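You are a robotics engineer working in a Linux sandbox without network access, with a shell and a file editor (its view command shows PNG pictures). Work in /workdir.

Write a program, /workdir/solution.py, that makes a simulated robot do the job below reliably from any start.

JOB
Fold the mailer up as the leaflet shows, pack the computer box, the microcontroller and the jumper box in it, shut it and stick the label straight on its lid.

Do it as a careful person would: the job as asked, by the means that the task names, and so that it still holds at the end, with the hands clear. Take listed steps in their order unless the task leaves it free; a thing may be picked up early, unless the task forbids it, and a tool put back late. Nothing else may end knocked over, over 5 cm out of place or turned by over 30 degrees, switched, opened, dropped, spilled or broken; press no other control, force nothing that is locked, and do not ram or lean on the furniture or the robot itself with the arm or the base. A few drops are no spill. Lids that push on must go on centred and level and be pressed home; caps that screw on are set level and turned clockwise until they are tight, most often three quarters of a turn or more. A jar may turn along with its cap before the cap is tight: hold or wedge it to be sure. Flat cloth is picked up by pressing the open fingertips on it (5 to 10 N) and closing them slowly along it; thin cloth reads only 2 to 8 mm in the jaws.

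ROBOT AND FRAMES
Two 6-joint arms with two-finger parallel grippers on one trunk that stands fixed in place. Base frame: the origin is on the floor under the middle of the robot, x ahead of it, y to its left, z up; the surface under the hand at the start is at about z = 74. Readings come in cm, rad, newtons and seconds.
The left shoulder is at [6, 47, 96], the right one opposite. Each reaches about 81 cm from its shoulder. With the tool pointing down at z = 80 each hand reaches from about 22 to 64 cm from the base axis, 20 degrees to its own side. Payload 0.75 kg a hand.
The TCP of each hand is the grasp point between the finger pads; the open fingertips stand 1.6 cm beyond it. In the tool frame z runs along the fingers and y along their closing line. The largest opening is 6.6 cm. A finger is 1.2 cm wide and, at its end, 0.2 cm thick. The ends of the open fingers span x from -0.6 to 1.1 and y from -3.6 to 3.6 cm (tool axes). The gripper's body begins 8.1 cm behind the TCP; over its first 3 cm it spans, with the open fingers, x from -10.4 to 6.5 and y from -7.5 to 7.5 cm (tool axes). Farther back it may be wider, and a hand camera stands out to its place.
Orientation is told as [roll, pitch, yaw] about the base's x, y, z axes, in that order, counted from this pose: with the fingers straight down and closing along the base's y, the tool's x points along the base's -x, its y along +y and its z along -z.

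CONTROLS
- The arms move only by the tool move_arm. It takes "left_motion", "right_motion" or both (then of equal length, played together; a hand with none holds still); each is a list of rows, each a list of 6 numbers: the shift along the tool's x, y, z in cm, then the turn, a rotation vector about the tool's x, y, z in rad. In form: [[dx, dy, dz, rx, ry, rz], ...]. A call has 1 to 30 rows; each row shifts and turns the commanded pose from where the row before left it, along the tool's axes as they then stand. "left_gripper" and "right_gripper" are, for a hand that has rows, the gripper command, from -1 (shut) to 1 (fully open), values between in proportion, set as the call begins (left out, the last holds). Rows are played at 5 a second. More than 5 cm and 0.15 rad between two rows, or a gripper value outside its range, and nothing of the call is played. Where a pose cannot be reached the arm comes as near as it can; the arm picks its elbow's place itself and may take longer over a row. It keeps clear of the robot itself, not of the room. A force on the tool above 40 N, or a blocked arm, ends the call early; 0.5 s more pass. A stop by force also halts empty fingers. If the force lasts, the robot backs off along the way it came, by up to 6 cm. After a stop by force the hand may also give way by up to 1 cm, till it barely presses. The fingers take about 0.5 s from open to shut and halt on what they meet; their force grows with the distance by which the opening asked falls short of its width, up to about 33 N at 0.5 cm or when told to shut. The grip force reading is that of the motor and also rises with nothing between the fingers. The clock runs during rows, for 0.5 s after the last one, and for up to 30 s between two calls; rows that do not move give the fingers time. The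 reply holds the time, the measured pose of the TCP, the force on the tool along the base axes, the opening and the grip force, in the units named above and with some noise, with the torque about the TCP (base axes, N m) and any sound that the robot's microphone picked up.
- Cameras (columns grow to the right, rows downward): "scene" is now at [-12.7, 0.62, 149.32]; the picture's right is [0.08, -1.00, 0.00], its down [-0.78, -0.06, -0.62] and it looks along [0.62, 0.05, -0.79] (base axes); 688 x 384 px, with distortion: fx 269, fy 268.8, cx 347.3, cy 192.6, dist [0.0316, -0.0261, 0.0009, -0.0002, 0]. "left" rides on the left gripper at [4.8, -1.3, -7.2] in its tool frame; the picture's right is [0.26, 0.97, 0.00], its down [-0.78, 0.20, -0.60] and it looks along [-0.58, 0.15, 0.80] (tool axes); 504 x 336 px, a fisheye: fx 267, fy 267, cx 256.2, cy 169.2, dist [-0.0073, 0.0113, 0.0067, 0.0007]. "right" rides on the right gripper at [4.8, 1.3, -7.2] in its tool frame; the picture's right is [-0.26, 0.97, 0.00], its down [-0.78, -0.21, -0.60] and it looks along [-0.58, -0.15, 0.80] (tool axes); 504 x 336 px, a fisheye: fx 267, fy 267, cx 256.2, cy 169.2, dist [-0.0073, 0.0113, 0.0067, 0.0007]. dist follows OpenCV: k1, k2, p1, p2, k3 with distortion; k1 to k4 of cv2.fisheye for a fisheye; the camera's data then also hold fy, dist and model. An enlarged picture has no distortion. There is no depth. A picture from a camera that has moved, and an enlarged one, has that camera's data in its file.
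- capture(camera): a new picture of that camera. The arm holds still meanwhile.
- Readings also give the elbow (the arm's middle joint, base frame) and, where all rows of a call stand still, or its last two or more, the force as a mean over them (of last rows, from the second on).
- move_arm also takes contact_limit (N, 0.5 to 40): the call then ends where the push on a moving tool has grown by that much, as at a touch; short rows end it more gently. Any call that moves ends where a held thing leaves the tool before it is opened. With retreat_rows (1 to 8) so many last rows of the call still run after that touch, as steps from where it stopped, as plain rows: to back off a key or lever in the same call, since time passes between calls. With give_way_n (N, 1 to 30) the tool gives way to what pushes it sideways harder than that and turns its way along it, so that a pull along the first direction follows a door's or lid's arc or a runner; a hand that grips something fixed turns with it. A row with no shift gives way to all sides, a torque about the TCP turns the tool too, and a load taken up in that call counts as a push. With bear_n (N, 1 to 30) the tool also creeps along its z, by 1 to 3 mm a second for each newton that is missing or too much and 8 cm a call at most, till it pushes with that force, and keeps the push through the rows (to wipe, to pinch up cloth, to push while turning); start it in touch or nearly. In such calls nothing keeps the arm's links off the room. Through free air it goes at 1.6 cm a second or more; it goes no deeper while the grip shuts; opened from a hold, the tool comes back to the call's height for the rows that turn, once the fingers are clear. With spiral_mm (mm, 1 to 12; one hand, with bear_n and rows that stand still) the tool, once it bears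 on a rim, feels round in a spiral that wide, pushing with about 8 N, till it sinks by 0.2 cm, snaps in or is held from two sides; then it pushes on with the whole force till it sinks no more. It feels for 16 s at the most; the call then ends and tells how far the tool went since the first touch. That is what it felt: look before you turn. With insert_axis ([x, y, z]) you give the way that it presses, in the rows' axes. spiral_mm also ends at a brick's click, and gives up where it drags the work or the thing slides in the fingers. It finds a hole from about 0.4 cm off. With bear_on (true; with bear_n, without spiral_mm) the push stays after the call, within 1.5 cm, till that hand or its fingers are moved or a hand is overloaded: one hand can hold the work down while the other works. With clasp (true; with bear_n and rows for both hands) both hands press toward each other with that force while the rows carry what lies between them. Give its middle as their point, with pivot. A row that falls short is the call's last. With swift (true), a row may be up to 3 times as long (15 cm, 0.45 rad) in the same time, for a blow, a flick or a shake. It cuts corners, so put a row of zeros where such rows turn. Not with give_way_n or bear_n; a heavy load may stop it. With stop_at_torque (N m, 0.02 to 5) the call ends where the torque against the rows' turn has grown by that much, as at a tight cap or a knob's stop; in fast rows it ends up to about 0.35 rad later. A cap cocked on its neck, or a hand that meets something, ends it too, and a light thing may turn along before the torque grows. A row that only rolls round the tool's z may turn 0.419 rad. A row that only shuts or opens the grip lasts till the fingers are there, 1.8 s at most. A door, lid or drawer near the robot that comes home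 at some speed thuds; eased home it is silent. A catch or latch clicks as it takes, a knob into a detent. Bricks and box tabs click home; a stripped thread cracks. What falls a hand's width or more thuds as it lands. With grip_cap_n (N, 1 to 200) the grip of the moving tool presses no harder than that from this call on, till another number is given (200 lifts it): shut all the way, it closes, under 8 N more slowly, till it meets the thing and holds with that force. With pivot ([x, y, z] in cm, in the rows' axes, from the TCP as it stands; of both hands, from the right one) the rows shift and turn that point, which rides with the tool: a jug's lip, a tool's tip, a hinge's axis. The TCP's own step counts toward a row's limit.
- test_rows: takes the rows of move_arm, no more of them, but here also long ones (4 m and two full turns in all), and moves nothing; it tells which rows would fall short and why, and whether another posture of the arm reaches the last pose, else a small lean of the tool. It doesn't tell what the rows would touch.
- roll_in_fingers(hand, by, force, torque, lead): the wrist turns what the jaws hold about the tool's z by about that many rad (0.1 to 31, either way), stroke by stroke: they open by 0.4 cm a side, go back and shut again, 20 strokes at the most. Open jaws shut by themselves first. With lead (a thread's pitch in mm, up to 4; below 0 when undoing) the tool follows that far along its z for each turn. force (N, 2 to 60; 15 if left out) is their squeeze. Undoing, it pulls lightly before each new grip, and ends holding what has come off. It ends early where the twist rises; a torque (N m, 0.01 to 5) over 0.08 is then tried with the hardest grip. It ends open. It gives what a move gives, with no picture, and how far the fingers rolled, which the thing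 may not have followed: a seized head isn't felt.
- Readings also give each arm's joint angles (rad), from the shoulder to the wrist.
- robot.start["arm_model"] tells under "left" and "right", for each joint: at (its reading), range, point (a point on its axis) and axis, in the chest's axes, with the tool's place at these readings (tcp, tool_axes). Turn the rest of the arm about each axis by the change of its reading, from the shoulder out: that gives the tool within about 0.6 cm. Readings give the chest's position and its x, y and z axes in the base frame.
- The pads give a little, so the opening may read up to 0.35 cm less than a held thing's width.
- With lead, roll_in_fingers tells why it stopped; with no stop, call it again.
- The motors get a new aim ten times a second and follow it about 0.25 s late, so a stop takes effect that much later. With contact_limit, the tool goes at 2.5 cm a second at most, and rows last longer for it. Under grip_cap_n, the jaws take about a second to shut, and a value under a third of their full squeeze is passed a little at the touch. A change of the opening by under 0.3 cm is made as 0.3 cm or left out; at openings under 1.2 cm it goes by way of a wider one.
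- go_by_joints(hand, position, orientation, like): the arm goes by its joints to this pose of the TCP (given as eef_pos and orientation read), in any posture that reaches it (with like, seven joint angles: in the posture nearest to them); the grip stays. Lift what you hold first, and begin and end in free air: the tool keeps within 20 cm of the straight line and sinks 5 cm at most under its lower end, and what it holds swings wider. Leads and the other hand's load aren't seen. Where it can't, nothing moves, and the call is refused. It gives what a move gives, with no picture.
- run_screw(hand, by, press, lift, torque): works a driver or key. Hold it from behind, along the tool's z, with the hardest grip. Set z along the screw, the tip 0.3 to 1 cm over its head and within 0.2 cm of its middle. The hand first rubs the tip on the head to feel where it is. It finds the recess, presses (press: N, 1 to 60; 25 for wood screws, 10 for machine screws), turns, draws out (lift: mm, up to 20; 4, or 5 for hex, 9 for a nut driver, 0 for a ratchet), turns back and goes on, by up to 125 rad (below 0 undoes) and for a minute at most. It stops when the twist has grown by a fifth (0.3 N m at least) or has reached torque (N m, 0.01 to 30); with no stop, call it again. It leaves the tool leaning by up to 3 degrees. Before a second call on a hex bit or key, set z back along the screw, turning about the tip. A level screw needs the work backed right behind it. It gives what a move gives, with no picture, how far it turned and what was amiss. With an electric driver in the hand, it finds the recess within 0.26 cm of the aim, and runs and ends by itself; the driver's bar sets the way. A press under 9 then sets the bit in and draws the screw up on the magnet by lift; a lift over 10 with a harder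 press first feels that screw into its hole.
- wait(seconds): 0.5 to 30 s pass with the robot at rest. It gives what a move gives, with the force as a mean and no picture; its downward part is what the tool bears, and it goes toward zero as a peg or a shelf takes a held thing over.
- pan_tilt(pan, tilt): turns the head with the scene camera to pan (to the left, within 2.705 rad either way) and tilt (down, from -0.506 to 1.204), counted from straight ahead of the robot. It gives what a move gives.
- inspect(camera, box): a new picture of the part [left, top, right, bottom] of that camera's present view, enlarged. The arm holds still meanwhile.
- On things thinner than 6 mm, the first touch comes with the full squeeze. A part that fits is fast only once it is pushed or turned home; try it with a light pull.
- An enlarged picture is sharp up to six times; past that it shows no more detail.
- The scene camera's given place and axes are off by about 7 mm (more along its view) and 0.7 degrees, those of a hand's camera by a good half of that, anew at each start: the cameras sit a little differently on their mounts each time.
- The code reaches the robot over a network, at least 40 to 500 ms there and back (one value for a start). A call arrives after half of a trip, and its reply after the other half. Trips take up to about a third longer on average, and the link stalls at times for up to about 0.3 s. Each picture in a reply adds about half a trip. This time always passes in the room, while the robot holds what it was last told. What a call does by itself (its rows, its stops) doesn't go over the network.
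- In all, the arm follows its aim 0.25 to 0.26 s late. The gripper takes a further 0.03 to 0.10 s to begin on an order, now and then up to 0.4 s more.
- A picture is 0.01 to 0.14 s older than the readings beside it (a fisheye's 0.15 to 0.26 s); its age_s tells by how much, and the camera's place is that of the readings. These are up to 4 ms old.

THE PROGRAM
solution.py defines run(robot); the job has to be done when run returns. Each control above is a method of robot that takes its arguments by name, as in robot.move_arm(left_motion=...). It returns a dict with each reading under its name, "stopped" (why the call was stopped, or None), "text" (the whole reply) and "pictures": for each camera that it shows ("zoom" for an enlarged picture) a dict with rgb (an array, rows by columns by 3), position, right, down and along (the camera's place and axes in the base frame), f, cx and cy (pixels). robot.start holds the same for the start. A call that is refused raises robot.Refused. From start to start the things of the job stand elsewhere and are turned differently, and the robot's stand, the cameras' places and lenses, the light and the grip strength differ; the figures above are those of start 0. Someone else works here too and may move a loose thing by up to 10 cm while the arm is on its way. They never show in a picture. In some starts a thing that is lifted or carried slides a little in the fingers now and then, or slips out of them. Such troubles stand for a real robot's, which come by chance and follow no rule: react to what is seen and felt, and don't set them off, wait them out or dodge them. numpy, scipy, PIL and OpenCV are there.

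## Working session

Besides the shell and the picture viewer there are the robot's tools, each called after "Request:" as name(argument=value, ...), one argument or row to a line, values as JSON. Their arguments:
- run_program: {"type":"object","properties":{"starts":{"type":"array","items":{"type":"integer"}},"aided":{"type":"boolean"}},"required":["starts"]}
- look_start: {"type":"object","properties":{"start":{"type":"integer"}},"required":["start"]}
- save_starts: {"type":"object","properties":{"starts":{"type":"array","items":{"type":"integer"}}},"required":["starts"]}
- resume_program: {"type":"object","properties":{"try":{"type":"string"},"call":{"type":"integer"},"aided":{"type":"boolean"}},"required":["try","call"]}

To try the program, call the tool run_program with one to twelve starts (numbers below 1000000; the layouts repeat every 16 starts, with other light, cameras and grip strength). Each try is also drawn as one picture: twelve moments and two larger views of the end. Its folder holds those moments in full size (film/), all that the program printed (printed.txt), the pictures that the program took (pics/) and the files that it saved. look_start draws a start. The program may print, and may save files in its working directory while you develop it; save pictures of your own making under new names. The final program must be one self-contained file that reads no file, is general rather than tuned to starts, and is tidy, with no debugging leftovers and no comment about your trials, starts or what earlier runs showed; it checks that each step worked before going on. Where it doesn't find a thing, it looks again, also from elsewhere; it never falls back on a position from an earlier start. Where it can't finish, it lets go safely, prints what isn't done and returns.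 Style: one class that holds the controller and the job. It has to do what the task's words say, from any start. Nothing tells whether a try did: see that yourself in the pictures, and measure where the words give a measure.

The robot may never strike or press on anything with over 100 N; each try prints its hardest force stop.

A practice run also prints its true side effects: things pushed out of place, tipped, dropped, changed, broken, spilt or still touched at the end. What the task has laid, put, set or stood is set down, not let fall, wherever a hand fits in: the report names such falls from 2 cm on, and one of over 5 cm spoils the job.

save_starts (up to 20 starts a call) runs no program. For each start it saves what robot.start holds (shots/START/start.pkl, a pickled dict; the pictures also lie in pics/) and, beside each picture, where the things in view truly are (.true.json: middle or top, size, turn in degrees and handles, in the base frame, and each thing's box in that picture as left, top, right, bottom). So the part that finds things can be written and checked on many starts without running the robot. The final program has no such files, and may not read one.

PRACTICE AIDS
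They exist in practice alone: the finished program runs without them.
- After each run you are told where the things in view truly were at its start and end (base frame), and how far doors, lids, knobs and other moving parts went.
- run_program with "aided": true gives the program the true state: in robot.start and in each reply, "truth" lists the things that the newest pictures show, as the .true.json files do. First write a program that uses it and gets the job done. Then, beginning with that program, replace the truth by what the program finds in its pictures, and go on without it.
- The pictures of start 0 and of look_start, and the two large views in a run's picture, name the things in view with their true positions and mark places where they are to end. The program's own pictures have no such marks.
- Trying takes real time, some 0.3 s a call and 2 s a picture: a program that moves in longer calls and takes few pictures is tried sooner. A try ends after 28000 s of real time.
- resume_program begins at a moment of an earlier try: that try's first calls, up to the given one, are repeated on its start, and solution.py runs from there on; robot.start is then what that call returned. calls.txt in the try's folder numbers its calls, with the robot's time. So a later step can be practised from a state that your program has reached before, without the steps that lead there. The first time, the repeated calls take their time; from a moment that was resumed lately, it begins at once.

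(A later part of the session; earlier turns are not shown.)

```bash
cd /workdir; ls; wc -l src/*.py; cat lg.sh
```

```text
an1.py
an2.py
an3.py
an4.py
an5.py
an6.py
an7.py
an8.py
an9.py
build.py
chk.py
dev.py
dev_old.py
ed.py
exp.py
fake.py
lg.sh
lib0.py
load.py
log.txt
lr.sh
mont.py
off1.py
pics
pp.py
runs
seen.py
shots
solution.py
src
src_077
start0
t1.py
t10.py
t11.py
t12.py
t13.py
t14.py
t15.py
t16.py
t17.py
t18.py
t19.py
t2.py
t20.py
t21.py
t22.py
t23.py
t24.py
t25.py
t26.py
t27.py
t28.py
t29.py
t3.py
t30.py
t31.py
t32.py
t33.py
t34.py
t35.py
t36.py
t4.py
t5.py
t6.py
t7.py
t8.py
t9.py
tmp
top.py
vis0.py
  183 src/a_head.py
  229 src/b_arm.py
  143 src/b_room.py
  222 src/c_see.py
  168 src/d_survey.py
  119 src/e_place.py
  214 src/f_fold.py
   66 src/g_pack.py
   83 src/h_shut.py
   72 src/i_label.py
  164 src/j_job.py
    4 src/z_run.py
 1667 total
#!/bin/bash
# lg.sh run start [from-pattern]: compact log
f=/workdir/runs/$1_start$2/log.txt
sed -n "/${3:-mark}/,\$p" $f | sed -E 's/ cpu=[0-9]+//; s/ +/ /g; s/\[ /[/g; s/left hand out of reach, approached as far as the arm can/L OOR/; s/right hand out of reach, approached as far as the arm can/R OOR/' | cut -c1-${4:-200}
```

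```bash
cd /workdir; cat src/a_head.py src/f_fold.py
```

```text
"""Fold a mailer, pack three boxes in it, shut it and label it.

Lengths are in cm, angles in degrees unless they are joint angles. The mailer's frame has its origin on the table under
the middle of the base, x toward the lid and y to the left. A hand is named by its side: +1 is left, -1 is right.
"""
import itertools
import re

import cv2
import numpy as np
from scipy.ndimage import map_coordinates
from scipy.optimize import least_squares
from scipy.spatial.transform import Rotation

LEFT, RIGHT = 1, -1
BACK, FRONT = 1, -1
NAME = {LEFT: 'left', RIGHT: 'right'}
TABLE = 74.0
JOINTS = [0, 1, 3, 4, 5, 6]
DOWN = np.diag([-1.0, 1.0, -1.0])
TIP = np.array([0.25, 0.0, 1.6])
UP = np.array([0.0, 0.0, 1.0])
STIFFNESS = np.array([80.0, 190, 260, 130, 100, 50])
HAND_PARTS = [((-3.2, -7.6, -10), (2, 7.6, -7.7)), ((2, -2.7, -9.6), (6.4, 2.7, -7.3)),
              ((-10.4, -2.6, -14), (-4, 2.6, -10)), ((-4, -2.6, -22), (2.5, 2.6, -10))]
DECK = (-50, -60, 77.2), (17.8, 60, 83.2)
HAND_ROOM = [(-10, 12.3, 8, 17.8), (-8, 8.5, 8, 25), (-7.5, 7.5, -25.3, -8), (-9.5, 10, -17, -8)]
MAT_LOAD = [(0, 1.2), (3.5, 3.2), (10.3, 7.2)]
TINTS = {'card': ((1, 0, -1), 0.13), 'computer box': ((-1, 0, 1), 0.09), 'microcontroller': ((0.7, -1.4, 0.7), 0.09),
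         'jumper box': ((-0.35, 1.35, -1), 0.135), 'mat': ((-0.7, 1.4, -0.7), 0.08)}
GRID = np.stack(np.meshgrid(np.arange(-10, 85, 0.5), np.arange(-70, 70, 0.5), indexing='ij'), -1)
SIZES = {'computer box': (8.8, 5.7, 1.7), 'jumper box': (7.6, 4.0, 1.6), 'microcontroller': (6.2, 3.0, 1.6),
         'feeder': (12.0, 11.8, 7.5), 'label': (8.8, 4.4, 0.0)}
SLOTS = {'computer box': (0.4, 2.2, 0.3, 6), 'microcontroller': (0.4, -3.6, 0.3, -6), 'jumper box': (0.4, 1.8, 2.0, 0)}
ITEMS = list(SLOTS)
GRIP_HEIGHT = 0.6
LABEL_GRIP, LABEL_PLACE = (-1.3, -3.4, 15), (0.0, -2.05)

CARD = 0.3
RIM = 6.6
OVER_RIM = (-2.5, 0, 9.5)
HALF_OUTLINE = [(-11.97, 1.6), (-11.97, 8.5), (-11.65, 8.5), (-11.65, 11.4), (-10.3, 13.65), (-5.85, 13.65), (-5.6, 13.7),
                (-5.6, 15.8), (-5.35, 15.8), (-5.2, 21.95), (-3.9, 21.95), (-3.9, 22.2), (-2.1, 22.2), (-2.1, 21.95),
                (2.1, 21.95), (2.1, 22.2), (3.9, 22.2), (3.9, 21.95), (5.2, 21.95), (5.35, 15.8), (5.6, 15.8), (5.6, 13.7),
                (5.85, 13.65), (10.3, 13.65), (11.65, 11.4), (11.65, 8.5), (11.97, 8.5), (12.2, 7.64), (12.8, 9.7),
                (14.6, 11.7), (17.0, 13.0), (20.2, 13.0), (22.8, 7.64), (23.0, 7.2), (27.5, 7.2), (28.6, 6.0), (28.6, 0.0)]
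OUTLINE = np.array(HALF_OUTLINE + [(x, -y) for x, y in HALF_OUTLINE[::-1]])
FLUTED = {('wall', FRONT): [(-11.97, -8.3), (-11.97, 8.3)],
          **{('ear', FRONT, h): [(-11.65, 8.7 * h), (-11.65, 11.4 * h), (-10.3, 13.65 * h)] for h in NAME}}


def panel_tree():
    """For each panel of the blank: its parent, a point on its crease, the axis it folds about and its corners when flat."""
    def span(x0, x1, y0, y1):
        return [(x0, y0), (x1, y0), (x1, y1), (x0, y1)]

    tree = {'base': (None, (0, 0), (0, 0), span(-5.67, 5.67, -8.83, 8.83))}
    for end in (BACK, FRONT):
        tree['wall', end] = 'base', (5.67 * end, 0), (0, -end), span(5.67 * end, 11.97 * end, -8.5, 8.5)
    tree['lid'] = ('wall', BACK), (11.97, 0), (0, -1), span(11.97, 23.0, -7.64, 7.64)
    tree['tuck'] = 'lid', (23.0, 0), (0, -1), [(23.0, -7.2), (27.5, -7.2), (28.6, -6.0), (28.6, 6.0), (27.5, 7.2), (23.0, 7.2)]
    for h in NAME:
        for end in (BACK, FRONT):
            ear = [(5.85, 8.5), (11.65, 8.5), (11.65, 11.4), (10.3, 13.65), (5.85, 13.65)]
            tree['ear', end, h] = ('wall', end), (0, 8.5 * h), (h, 0), [(x * end, y * h) for x, y in ear]
        tree['outer', h] = 'base', (0, 8.83 * h), (h, 0), span(-5.6, 5.6, 8.83 * h, 15.13 * h)
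        tree['top', h] = ('outer', h), (0, 15.13 * h), (h, 0), span(-5.6, 5.6, 15.13 * h, 15.83 * h)
        tree['inner', h] = ('top', h), (0, 15.83 * h), (h, 0), span(-5.3, 5.3, 15.83 * h, 21.95 * h)
        wing = [(12.2, 7.64), (22.8, 7.64), (20.2, 13.0), (17.0, 13.0), (14.6, 11.7), (12.8, 9.7)]
        tree['wing', h] = 'lid', (0, 7.64 * h), (h, 0), [(x, y * h) for x, y in wing]
    return tree


PANELS = panel_tree()


def vec(*values):
    return np.array(values, float)


def unit(v):
    return np.asarray(v, float) / np.linalg.norm(v)


def rot(v):
    return cv2.Rodrigues(np.asarray(v, float))[0]


def rotvec(R):
    return cv2.Rodrigues(np.asarray(R, float))[0].ravel() if np.trace(R) > -0.9 else Rotation.from_matrix(R).as_rotvec()


def about(axis, degrees):
    return rot(np.eye(3)['xyz'.index(axis)] * np.radians(degrees))


def sind(degrees):
    return np.sin(np.radians(degrees))


def cosd(degrees):
    return np.cos(np.radians(degrees))


def lean(azimuth, tilt, roll=0):
    """Tool axes with the fingers leaning toward an azimuth. At roll 0 they close level, the camera on the lower side."""
    return about('z', azimuth) @ about('y', -tilt) @ DOWN @ about('z', roll)


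def folded(panel, points, angles):
    """Where points of a panel, given as on the flat blank with their height over it, lie when the creases have these angles."""
    points = np.array(points, float)
    while panel != 'base':
        parent, hinge, axis, _ = PANELS[panel]
        hinge = vec(*hinge, CARD / 2)
        points = (points - hinge) @ rot(vec(*axis, 0) * np.radians(angles.get(panel, 0))).T + hinge
        panel = parent
    return points


def slabs(angles):
    """The corners of every panel, under and upper face, in the mailer's frame."""
    return [folded(panel, [(x, y, z) for x, y in PANELS[panel][3] for z in (0, CARD)], angles) for panel in PANELS]


def corners(name, pose):
    """The corners of a thing whose underside's middle lies at a pose (x, y, z, yaw), those of its underside first."""
    box = np.array([(x, y, z) for z in (0, 2) for x, y in ((1, 1), (-1, 1), (-1, -1), (1, -1))]) * SIZES[name] / 2
    return box @ about('z', pose[3]).T + pose[:3]


def project(cam, points):
    X = (np.atleast_2d(points) - cam['position']) @ cam['axes']
    if cam['fisheye']:
        r = np.hypot(X[:, 0], X[:, 1]) + 1e-9
        t = np.arctan2(r, X[:, 2])
        xy = X[:, :2] * (t * np.polyval([*cam['dist'][::-1], 1], t * t) / r)[:, None]
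    else:
        k1, k2, p1, p2, k3 = cam['dist']
        x, y = (X[:, :2] / np.maximum(X[:, 2:], 1e-3)).T
        r = np.minimum(x * x + y * y, 3)
        g = 1 + r * (k1 + r * (k2 + r * k3))
        xy = np.c_[x * g + 2 * p1 * x * y + p2 * (r + 2 * x * x), y * g + p1 * (r + 2 * y * y) + 2 * p2 * x * y]
    return xy * cam['focus'] + cam['centre']


def shifted(cam, change, pivot=None):
    """The camera, turned about a pivot (itself by default) by change[3:] and shifted by change[:3]."""
    R = rot(change[3:6])
    pivot = cam['position'] if pivot is None else pivot
    return dict(cam, position=pivot + R @ (cam['position'] - pivot) + change[:3], axes=R @ cam['axes'])


def sample(image, pixels):
    return map_coordinates(image, [pixels[..., 1], pixels[..., 0]], order=1, mode='nearest')


class Setback(Exception):
    """A step that did not work out."""


class MailerJob:
    def __init__(self, robot):
        self.robot = robot
        self.reading = dict(robot.start)
        self.chain = {h: self.read_chain(h) for h in NAME}
        self.offset = {h: np.zeros(6) for h in NAME}
        self.mount = {h: np.zeros(6) for h in NAME}
        self.scene_error = np.zeros(6)
        self.play = {h: np.zeros(6) for h in NAME}
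        self.command, self.goal = {}, {}
        for h in NAME:
            self.resync(h)
        self.scene = None
        self.place, self.work_place = vec(0, 0, 0), None
        self.angles = {}
        self.things = {}
        self.packed = set()
        self.table = {}
        self.strip = -99, 99, 75
        self.card_levels = None
        self.label_grip = vec(*LABEL_GRIP)
        self.clicks = 0

    # ---- folding ----

    def prise(self, h, x, edge, length, top, steps):
        """Lift a flat flap by the friction of one fingertip against its cut edge. Returns the table's height as felt."""
        out, by, R = vec(0, h, 0), vec(0.35, 3.45 * h, 1.5), lean(-90 * h, 8, -90 * h)
        rim = vec(x, edge * h, 0)
        self.travel(h, self.way(rim + 1.2 * out + 3 * UP, R, by=by), 6.6)
        self.move({h: [self.way(rim + 0.8 * out + 0.5 * UP, R, by=by), self.way(rim + 0.8 * out, R, -3 * UP, by)]}, speed=5, rest=1)
        table = float(np.clip(self.tip(h, by)[2], -0.4, 0.5))

        def at(angle, squeeze=0, down=0, gap=0):
            spoke = cosd(angle) * out + sind(angle) * UP
            return self.way(rim - length * out + (length + gap) * spoke + table * UP, R, -squeeze * spoke - down * UP, by)

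        self.move({h: [at(0, *forces) for forces in ((4, 3), (6, 2.5), (8, 2), (10, 2), (10, 2), (10, 2))]}, speed=4)
        self.move({h: [at(a, np.interp(a, [30, top], [10, 6])) for a in np.linspace(0, top, steps)]}, speed=5)
        self.move({h: [at(top), at(top, gap=2)]}, speed=10)
        return table

    def lift_ear(self, end):
        """Bend a left ear up a little, so that a finger gets under it."""
        self.pin(RIGHT, [((8 if end == BACK else -6, -3), lean(90, tilt, 90)) for tilt in (25, 15, 35, 45)], 0.5, 17)
        self.lean_on({RIGHT: vec(0, 3, -17)})
        table = self.prise(LEFT, 8.3 if end == BACK else -7.6, 13.65, 5.15, 55, 17)
        self.angles['ear', end, LEFT] = 25
        self.unpin(RIGHT)
        return table

    def raise_wall(self, end, table):
        """Take an end wall by its left ear and bend it so far over that it springs back to upright.

        Returns False, with nothing bent, if the fingers miss the ear."""
        if end == BACK:
            self.pin(RIGHT, [((x, -5), lean(azimuth, 41, 180)) for x in (-2.5, -1.7) for azimuth in (77, 84, 91, 98)], 4.5, 16)
            keys = [(0, 48, -9), (30, 42, 6), (55, 30, 20), (75, 10, 28), (88, -8, 30), (112, -25, 30), (150, -30, 30)]
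        else:
            self.pin(RIGHT, [((2.6, y), lean(0, 14, 180)) for y in (-4.5, -7, -9.5, -12)], 5, 16)
            keys = [(0, 48, -15), (30, 48, 5), (55, 34, 28), (75, 14, 42), (88, -4, 45), (100, -8, 45), (124, -24, 42), (150, -32, 40)]
        keys = np.array(keys, float).T

        def at(wall, along=0, inward=0):
            ear, slant = np.interp(wall, keys[0], keys[1]), np.interp(wall, keys[0], keys[2])
            R = about('y', -end * wall) @ about('x', ear) @ about('z', -end * slant) @ lean(-90, 90, -90)
            point = folded(('ear', end, LEFT), (10.3 * end, 9.9, CARD / 2), {('wall', end): wall, ('ear', end, LEFT): ear})
            push = along * vec(-end * sind(wall), 0, cosd(wall)) - inward * vec(end * cosd(wall), 0, sind(wall))
            return self.way(point + table * UP, R, push, vec(0.35, 0, 1.5))

        def under(y, z, width=4.4):
            R = about('x', keys[1, 0]) @ about('z', -end * keys[2, 0]) @ lean(-90, 90, -90)
            return self.way((10.1 * end, y, table + z), R, by=vec(0.35, width / 2, 1.5))

        self.travel(LEFT, under(15.2, 3.5), 4.4, bend=-end)
        self.move({LEFT: [under(14.6, 0.75), under(12, 0.75), under(9.9, 0.8)]}, speed=5)
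        self.move({LEFT: under(9.7, 1.0, 2.2)}, speed=4, grip={LEFT: 2.2})
        self.move({LEFT: at(0)}, speed=2, rest=2, grip={LEFT: 0}, grip_cap_n=25)
        if self.width(LEFT) < 0.08:
            self.move({LEFT: [under(11, 1.5), under(15.2, 3.5)]}, grip={LEFT: 4.4}, grip_cap_n=200)
            self.unpin(RIGHT)
            return False
        self.move({LEFT: [at(*step) for step in ((10, 1), (20, 2), (30, 2.3), (42, 2.6), (55, 3), (65, 3.3, 1), (75, 3.6, 2),
                                                 (82, 3.9, 3), (88, 4.1, 4), (100, 4.7, 7), (110, 5.3, 10))]}, speed=4, rest=1)
        self.unpin(RIGHT, (0, -13, 4))
        self.move({LEFT: [at(124, 6.5, 8.5), at(135, 8.5, 8), at(148, 11, 7)]}, speed=4, rest=1)
        self.call('wait', seconds=15)
        self.move({LEFT: [at(*step) for step in ((135, 4.5, 6), (124, 3, 6), (112, 2.2, 6), (100, 1.2, 5), (88, 0.3, 2), (86,))]}, speed=8)
        self.move({LEFT: at(86)}, grip={LEFT: 3}, rest=1, grip_cap_n=200)
        self.move({LEFT: self.goal_way(LEFT, -7 * at(86)[1][:, 2])})
        self.angles.update({('wall', end): 86, ('ear', end, LEFT): 0})
        return True

    def hold_floor(self, h, brace=False):
        """Hold the mailer down by its floor. To brace, the hand also keeps both end walls from leaning inward."""
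        x, width = (-1.3, 4.4) if brace else (-2, 0)
        spots = [(4.7, 0), (4.4, 10)] if self.is_locked(h) else [(5.8, 8), (5.8, 18)]
        self.pin(h, [((x, y * h), lean(-90 * h, tilt, 180)) for y, tilt in spots], width, 14, entry=OVER_RIM)

    def draw_ear(self, h):
        """Reach over a back ear's upper edge and draw the ear out from under the lid's wing."""
        panel = 'ear', BACK, h
        first, (azimuth, tilt, roll) = self.angles.get(panel, 0), (-65, 55, -25) if h == LEFT else (35, 50, -15)

        def at(angle, gap=0.3, height=4.2, force=0):
            point, deeper = (folded(panel, (5.67 + height, 12.2 * h, z), {**self.angles, panel: angle}) for z in (-gap, 1 - gap))
            return self.way(point, lean(azimuth, tilt - np.interp(angle, [40, 100], [0, 6]), roll), force * (deeper - point))

        self.travel(h, at(first, -2.5, 9), 0)
        self.move({h: [at(first, 0.6, 6.7), at(first, 1.3)]}, speed=5)
        self.move({h: [at(angle, 0.3, 4.2 + angle / 200, angle / 70) for angle in np.linspace(first, 102, 9)]}, speed=5, rest=8)
        self.move({h: [at(75, 0.5, 4.8), at(60, 0.8, 5), at(60, 0.8, 9)]})
        self.angles[panel] = 48

    def fold_ear(self, h, end):
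        """Push an ear in, so far that it springs back to square."""
        panel, by = ('ear', end, h), vec(-0.15 if end == BACK else 0.9, 0, 1.6)
        first = min(self.angles.get(panel, 0) - 5, 45)

        def at(angle, force=1, reach=3.7, gap=0.2):
            early = np.interp(angle, [0, 80] if end == FRONT else [45, 110], [1, 0])

            def point(gap, angle):
                return folded(panel, (end * (7.8 + 1.7 * early), (8.5 + reach) * h, -gap), {**self.angles, panel: angle})

            lead = angle + np.interp(angle, [90, 140], [0, 25])
            push = force * np.interp(angle, [0, 60, 125, 146], [0, 1.2, 2, 4.5]) * (point(0, lead) - point(1, lead))
            if end == FRONT:
                return self.way(point(gap + 0.8 * early, angle), lean(-90 * h, 50 - 42 * early, -90 * h), push, by)
            return self.way(point(gap, angle), lean(-90 * h, np.interp(angle, [100, 135], [44, 49]), -90 * h), push, by)

        entry = at(first, 0, 3.7, 2.0 if end == FRONT else 1.3)
        self.travel(h, (entry[0] + (4 * UP if end == FRONT else -4.5 * entry[1][:, 2]), entry[1]), 0)
        self.move({h: entry})
        self.move({h: [at(angle) for angle in np.linspace(first, 146, 11)]}, speed=6, rest=1)
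        self.call('wait', seconds=10)
        self.move({h: [at(angle, 0) for angle in (120, 95, 80)] + [at(80, 0, 4.5, 3)]}, speed=10)
        self.angles[panel] = 90

    def raise_side(self, h):
        """Get a finger under a side panel and stand its outer wall up."""
        table = self.prise(h, 0, 21.95, 6.5, 80, 22)
        self.angles.update({('top', h): 5, ('inner', h): 30})
        by, R = vec(0.35, 3.4 * h, 1.5), lean(-90 * h, 50, -90 * h)

        def at(outer, tilt, force=2.2, gap=0.1, along=1.4):
            angles = {('outer', h): outer, ('top', h): 7, ('inner', h): 30}
            return self.way(folded(('inner', h), (0, (15.83 + along) * h, -gap), angles), lean(-90 * h, tilt, -90 * h),
                            force * vec(0, -h * sind(outer + 15), cosd(outer + 15)), by)

        self.travel(h, self.way((0, 24 * h, 4.5), R, by=by), 6.6)
        self.move({h: [self.way((0, y * h, table + z), R, by=by) for y, z in ((23.2, 1.9), (21.5, 0.9), (17.4, 0.65))]}, speed=6)
        self.move({h: [at(*step) for step in ((5, 50), (15, 48), (30, 42), (45, 34), (60, 26), (75, 18), (88, 12))]}, speed=5, rest=1)
        self.move({h: [at(70, 18, 0), at(50, 22, 0, 0.3), at(35, 22, 0, 0.6), at(35, 22, 0, 1.5, 8)]}, speed=9)
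        self.angles['outer', h] = 40

    def wall_point(self, end, angle, height, y, gap):
        return folded(('wall', end), (end * (5.67 + height), y, CARD / 2 - gap), {('wall', end): angle})

    def right_wall(self, h, end, top):
        """Push an end wall upright again, which its ear has levered outward."""
        def front(angle, height=5.0, force=0):
            return self.way(self.wall_point(FRONT, angle, height, 6.3 * h, 0.9), lean(-90 * h, 16, -90 * h), (force, 0, 0))

        def back(angle, y=10.5, gap=0.75):
            return self.way(self.wall_point(BACK, angle, 11.3, y * h, gap), lean(-90 * h, 55, -90 * h))

        first = min(self.angles['wall', end], 78)
        if end == FRONT:
            self.travel(h, front(first - 16, 9.5), 0)
            self.move({h: front(first - 16, 6)})
            self.move({h: [front(first), front(top - 4, force=2)]}, speed=5, rest=4)
            self.move({h: [front(68, 6), front(68, 10)]})
        else:
            self.travel(h, back(first - 7, 16, 1.5), 0)
            self.move({h: back(first - 7, 10.5, 1.5)})
            self.move({h: [back(first + 5), back(88), back(top)]}, speed=6, rest=4)
            self.move({h: [back(85), back(74), back(74, 17)]})
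        self.angles['wall', end] = 85

    def roll_side(self, h):
        """Roll a raised side over the ears, pinch it flat and press its tabs into the slots. Returns whether both clicked."""
        x, clicks = -1, self.clicks

        def at(outer, top, inner, along=1.2, force=0, tilt=None, twist=0, width=3.2, gap=0.1, inward=0):
            tilt = tilt or 42 + outer / 5
            angles = {('outer', h): outer, ('top', h): top, ('inner', h): inner}
            point, deeper = (folded(('inner', h), (x, (15.83 + along) * h, z), angles) for z in (-gap, 1 - gap))
            normal = (deeper - point) * [1, (deeper - point)[1] * h < 0, 1]
            return self.way(point, lean(-90 * h, tilt, -90 * h) @ about('y', twist), force * normal - vec(0, h * inward, 0),
                            vec(0.35, -h * width / 2, 1.5))

        def astride(z, force=0, y=8.5, tilt=0):
            return self.way((x, y * h, z), lean(-90 * h, tilt, -90 * h) @ about('y', -25), -force * UP, vec(0.35, 0, 1.5))

        def crest(z, force):
            return self.way((x, 7.4 * h, z), lean(-90 * h, 60, -90 * h), (0, -2.5 * h, -force), vec(0.35, -1.6 * h, 1.5))

        self.travel(h, at(40, 4, 30, 6, gap=4), 3.2)
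        self.move({h: at(40, 4, 28, gap=1.5)})
        self.move({h: [at(48, 4, 30, force=1), at(62, 5, 32, force=1.5), at(76, 6, 33, force=2), at(90, 8, 35, force=3)]}, speed=5, rest=1)
        self.move({h: [at(90, 15, 42, force=7), at(90, 28, 48, force=11)]}, speed=1.5, rest=1)
        self.move({h: at(90, 45, 52, 1, force=13, inward=1)}, speed=1.5, rest=1)
        self.move({h: crest(6.3, 19)}, speed=1.5, rest=3)
        self.call('wait', seconds=5)
        self.move({h: crest(7.3, 0)}, speed=4)
        widths = [4.8, 5.0, 5.0, 4.3, 3.0, 1.8]
        ways = [at(90, 55, 48, 3, 0, 35, -12, 4.8, 0.3, 2), at(90, 62, 55, 3.7, 3, 29, -15, 5.0, 0, 2),
                at(90, 72, 60, 4.6, 3, 21, -21, 5.0, 0, 2), at(90, 80, 66, 5.3, 3, 11, -25, 4.3, 0, 2),
                astride(1.8, y=7.6, tilt=4), astride(1.9, -1, 8.2)]
        for q, way, width in zip(self.past_straight_wrist(h, ways), ways, widths):
            self.glide(h, q, way[2], grip={h: width}, grip_cap_n=12)
        for _ in range(3):
            self.move({h: astride(2.0, -2)}, rest=4, grip={h: 0}, grip_cap_n=12)
            self.move({h: astride(2.0)}, rest=2, grip={h: 0}, grip_cap_n=200)
            if self.width(h) < 1.15:
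                self.move({h: [astride(1.9, 12), astride(1.7, 19)]}, speed=1, rest=3)
            self.move({h: astride(2.0)})
            if self.clicks - clicks >= 2:
                break
            self.move({h: astride(2.0)}, grip={h: self.width(h) + 0.7})
        self.move({h: astride(2.0)}, grip={h: 2.5}, rest=2)
        self.move({h: astride(8.5)})
        locked = self.clicks - clicks >= 2
        self.angles.update({('outer', h): 90, ('top', h): 90, ('inner', h): 90, ('wall', BACK): 88, ('wall', FRONT): 88} if locked else
                           {('outer', h): 52, ('top', h): 50, ('inner', h): 58})
        return locked

    def seat_side(self, h):
        """Press the top of a locked side wall level."""
        def at(z, force=0):
            return self.way((-1, 8.1 * h, z), lean(-90 * h, 0, -90 * h) @ about('y', -25), -force * UP, vec(0.35, 0, 1.6))

        self.move({h: at(8.5)}, grip={h: 0}, rest=2)
        self.move({h: [at(7.3), at(6.9, 3), at(6.8, 14)]}, speed=3, rest=2)
        self.move({h: [at(6.9), at(9)]})
```

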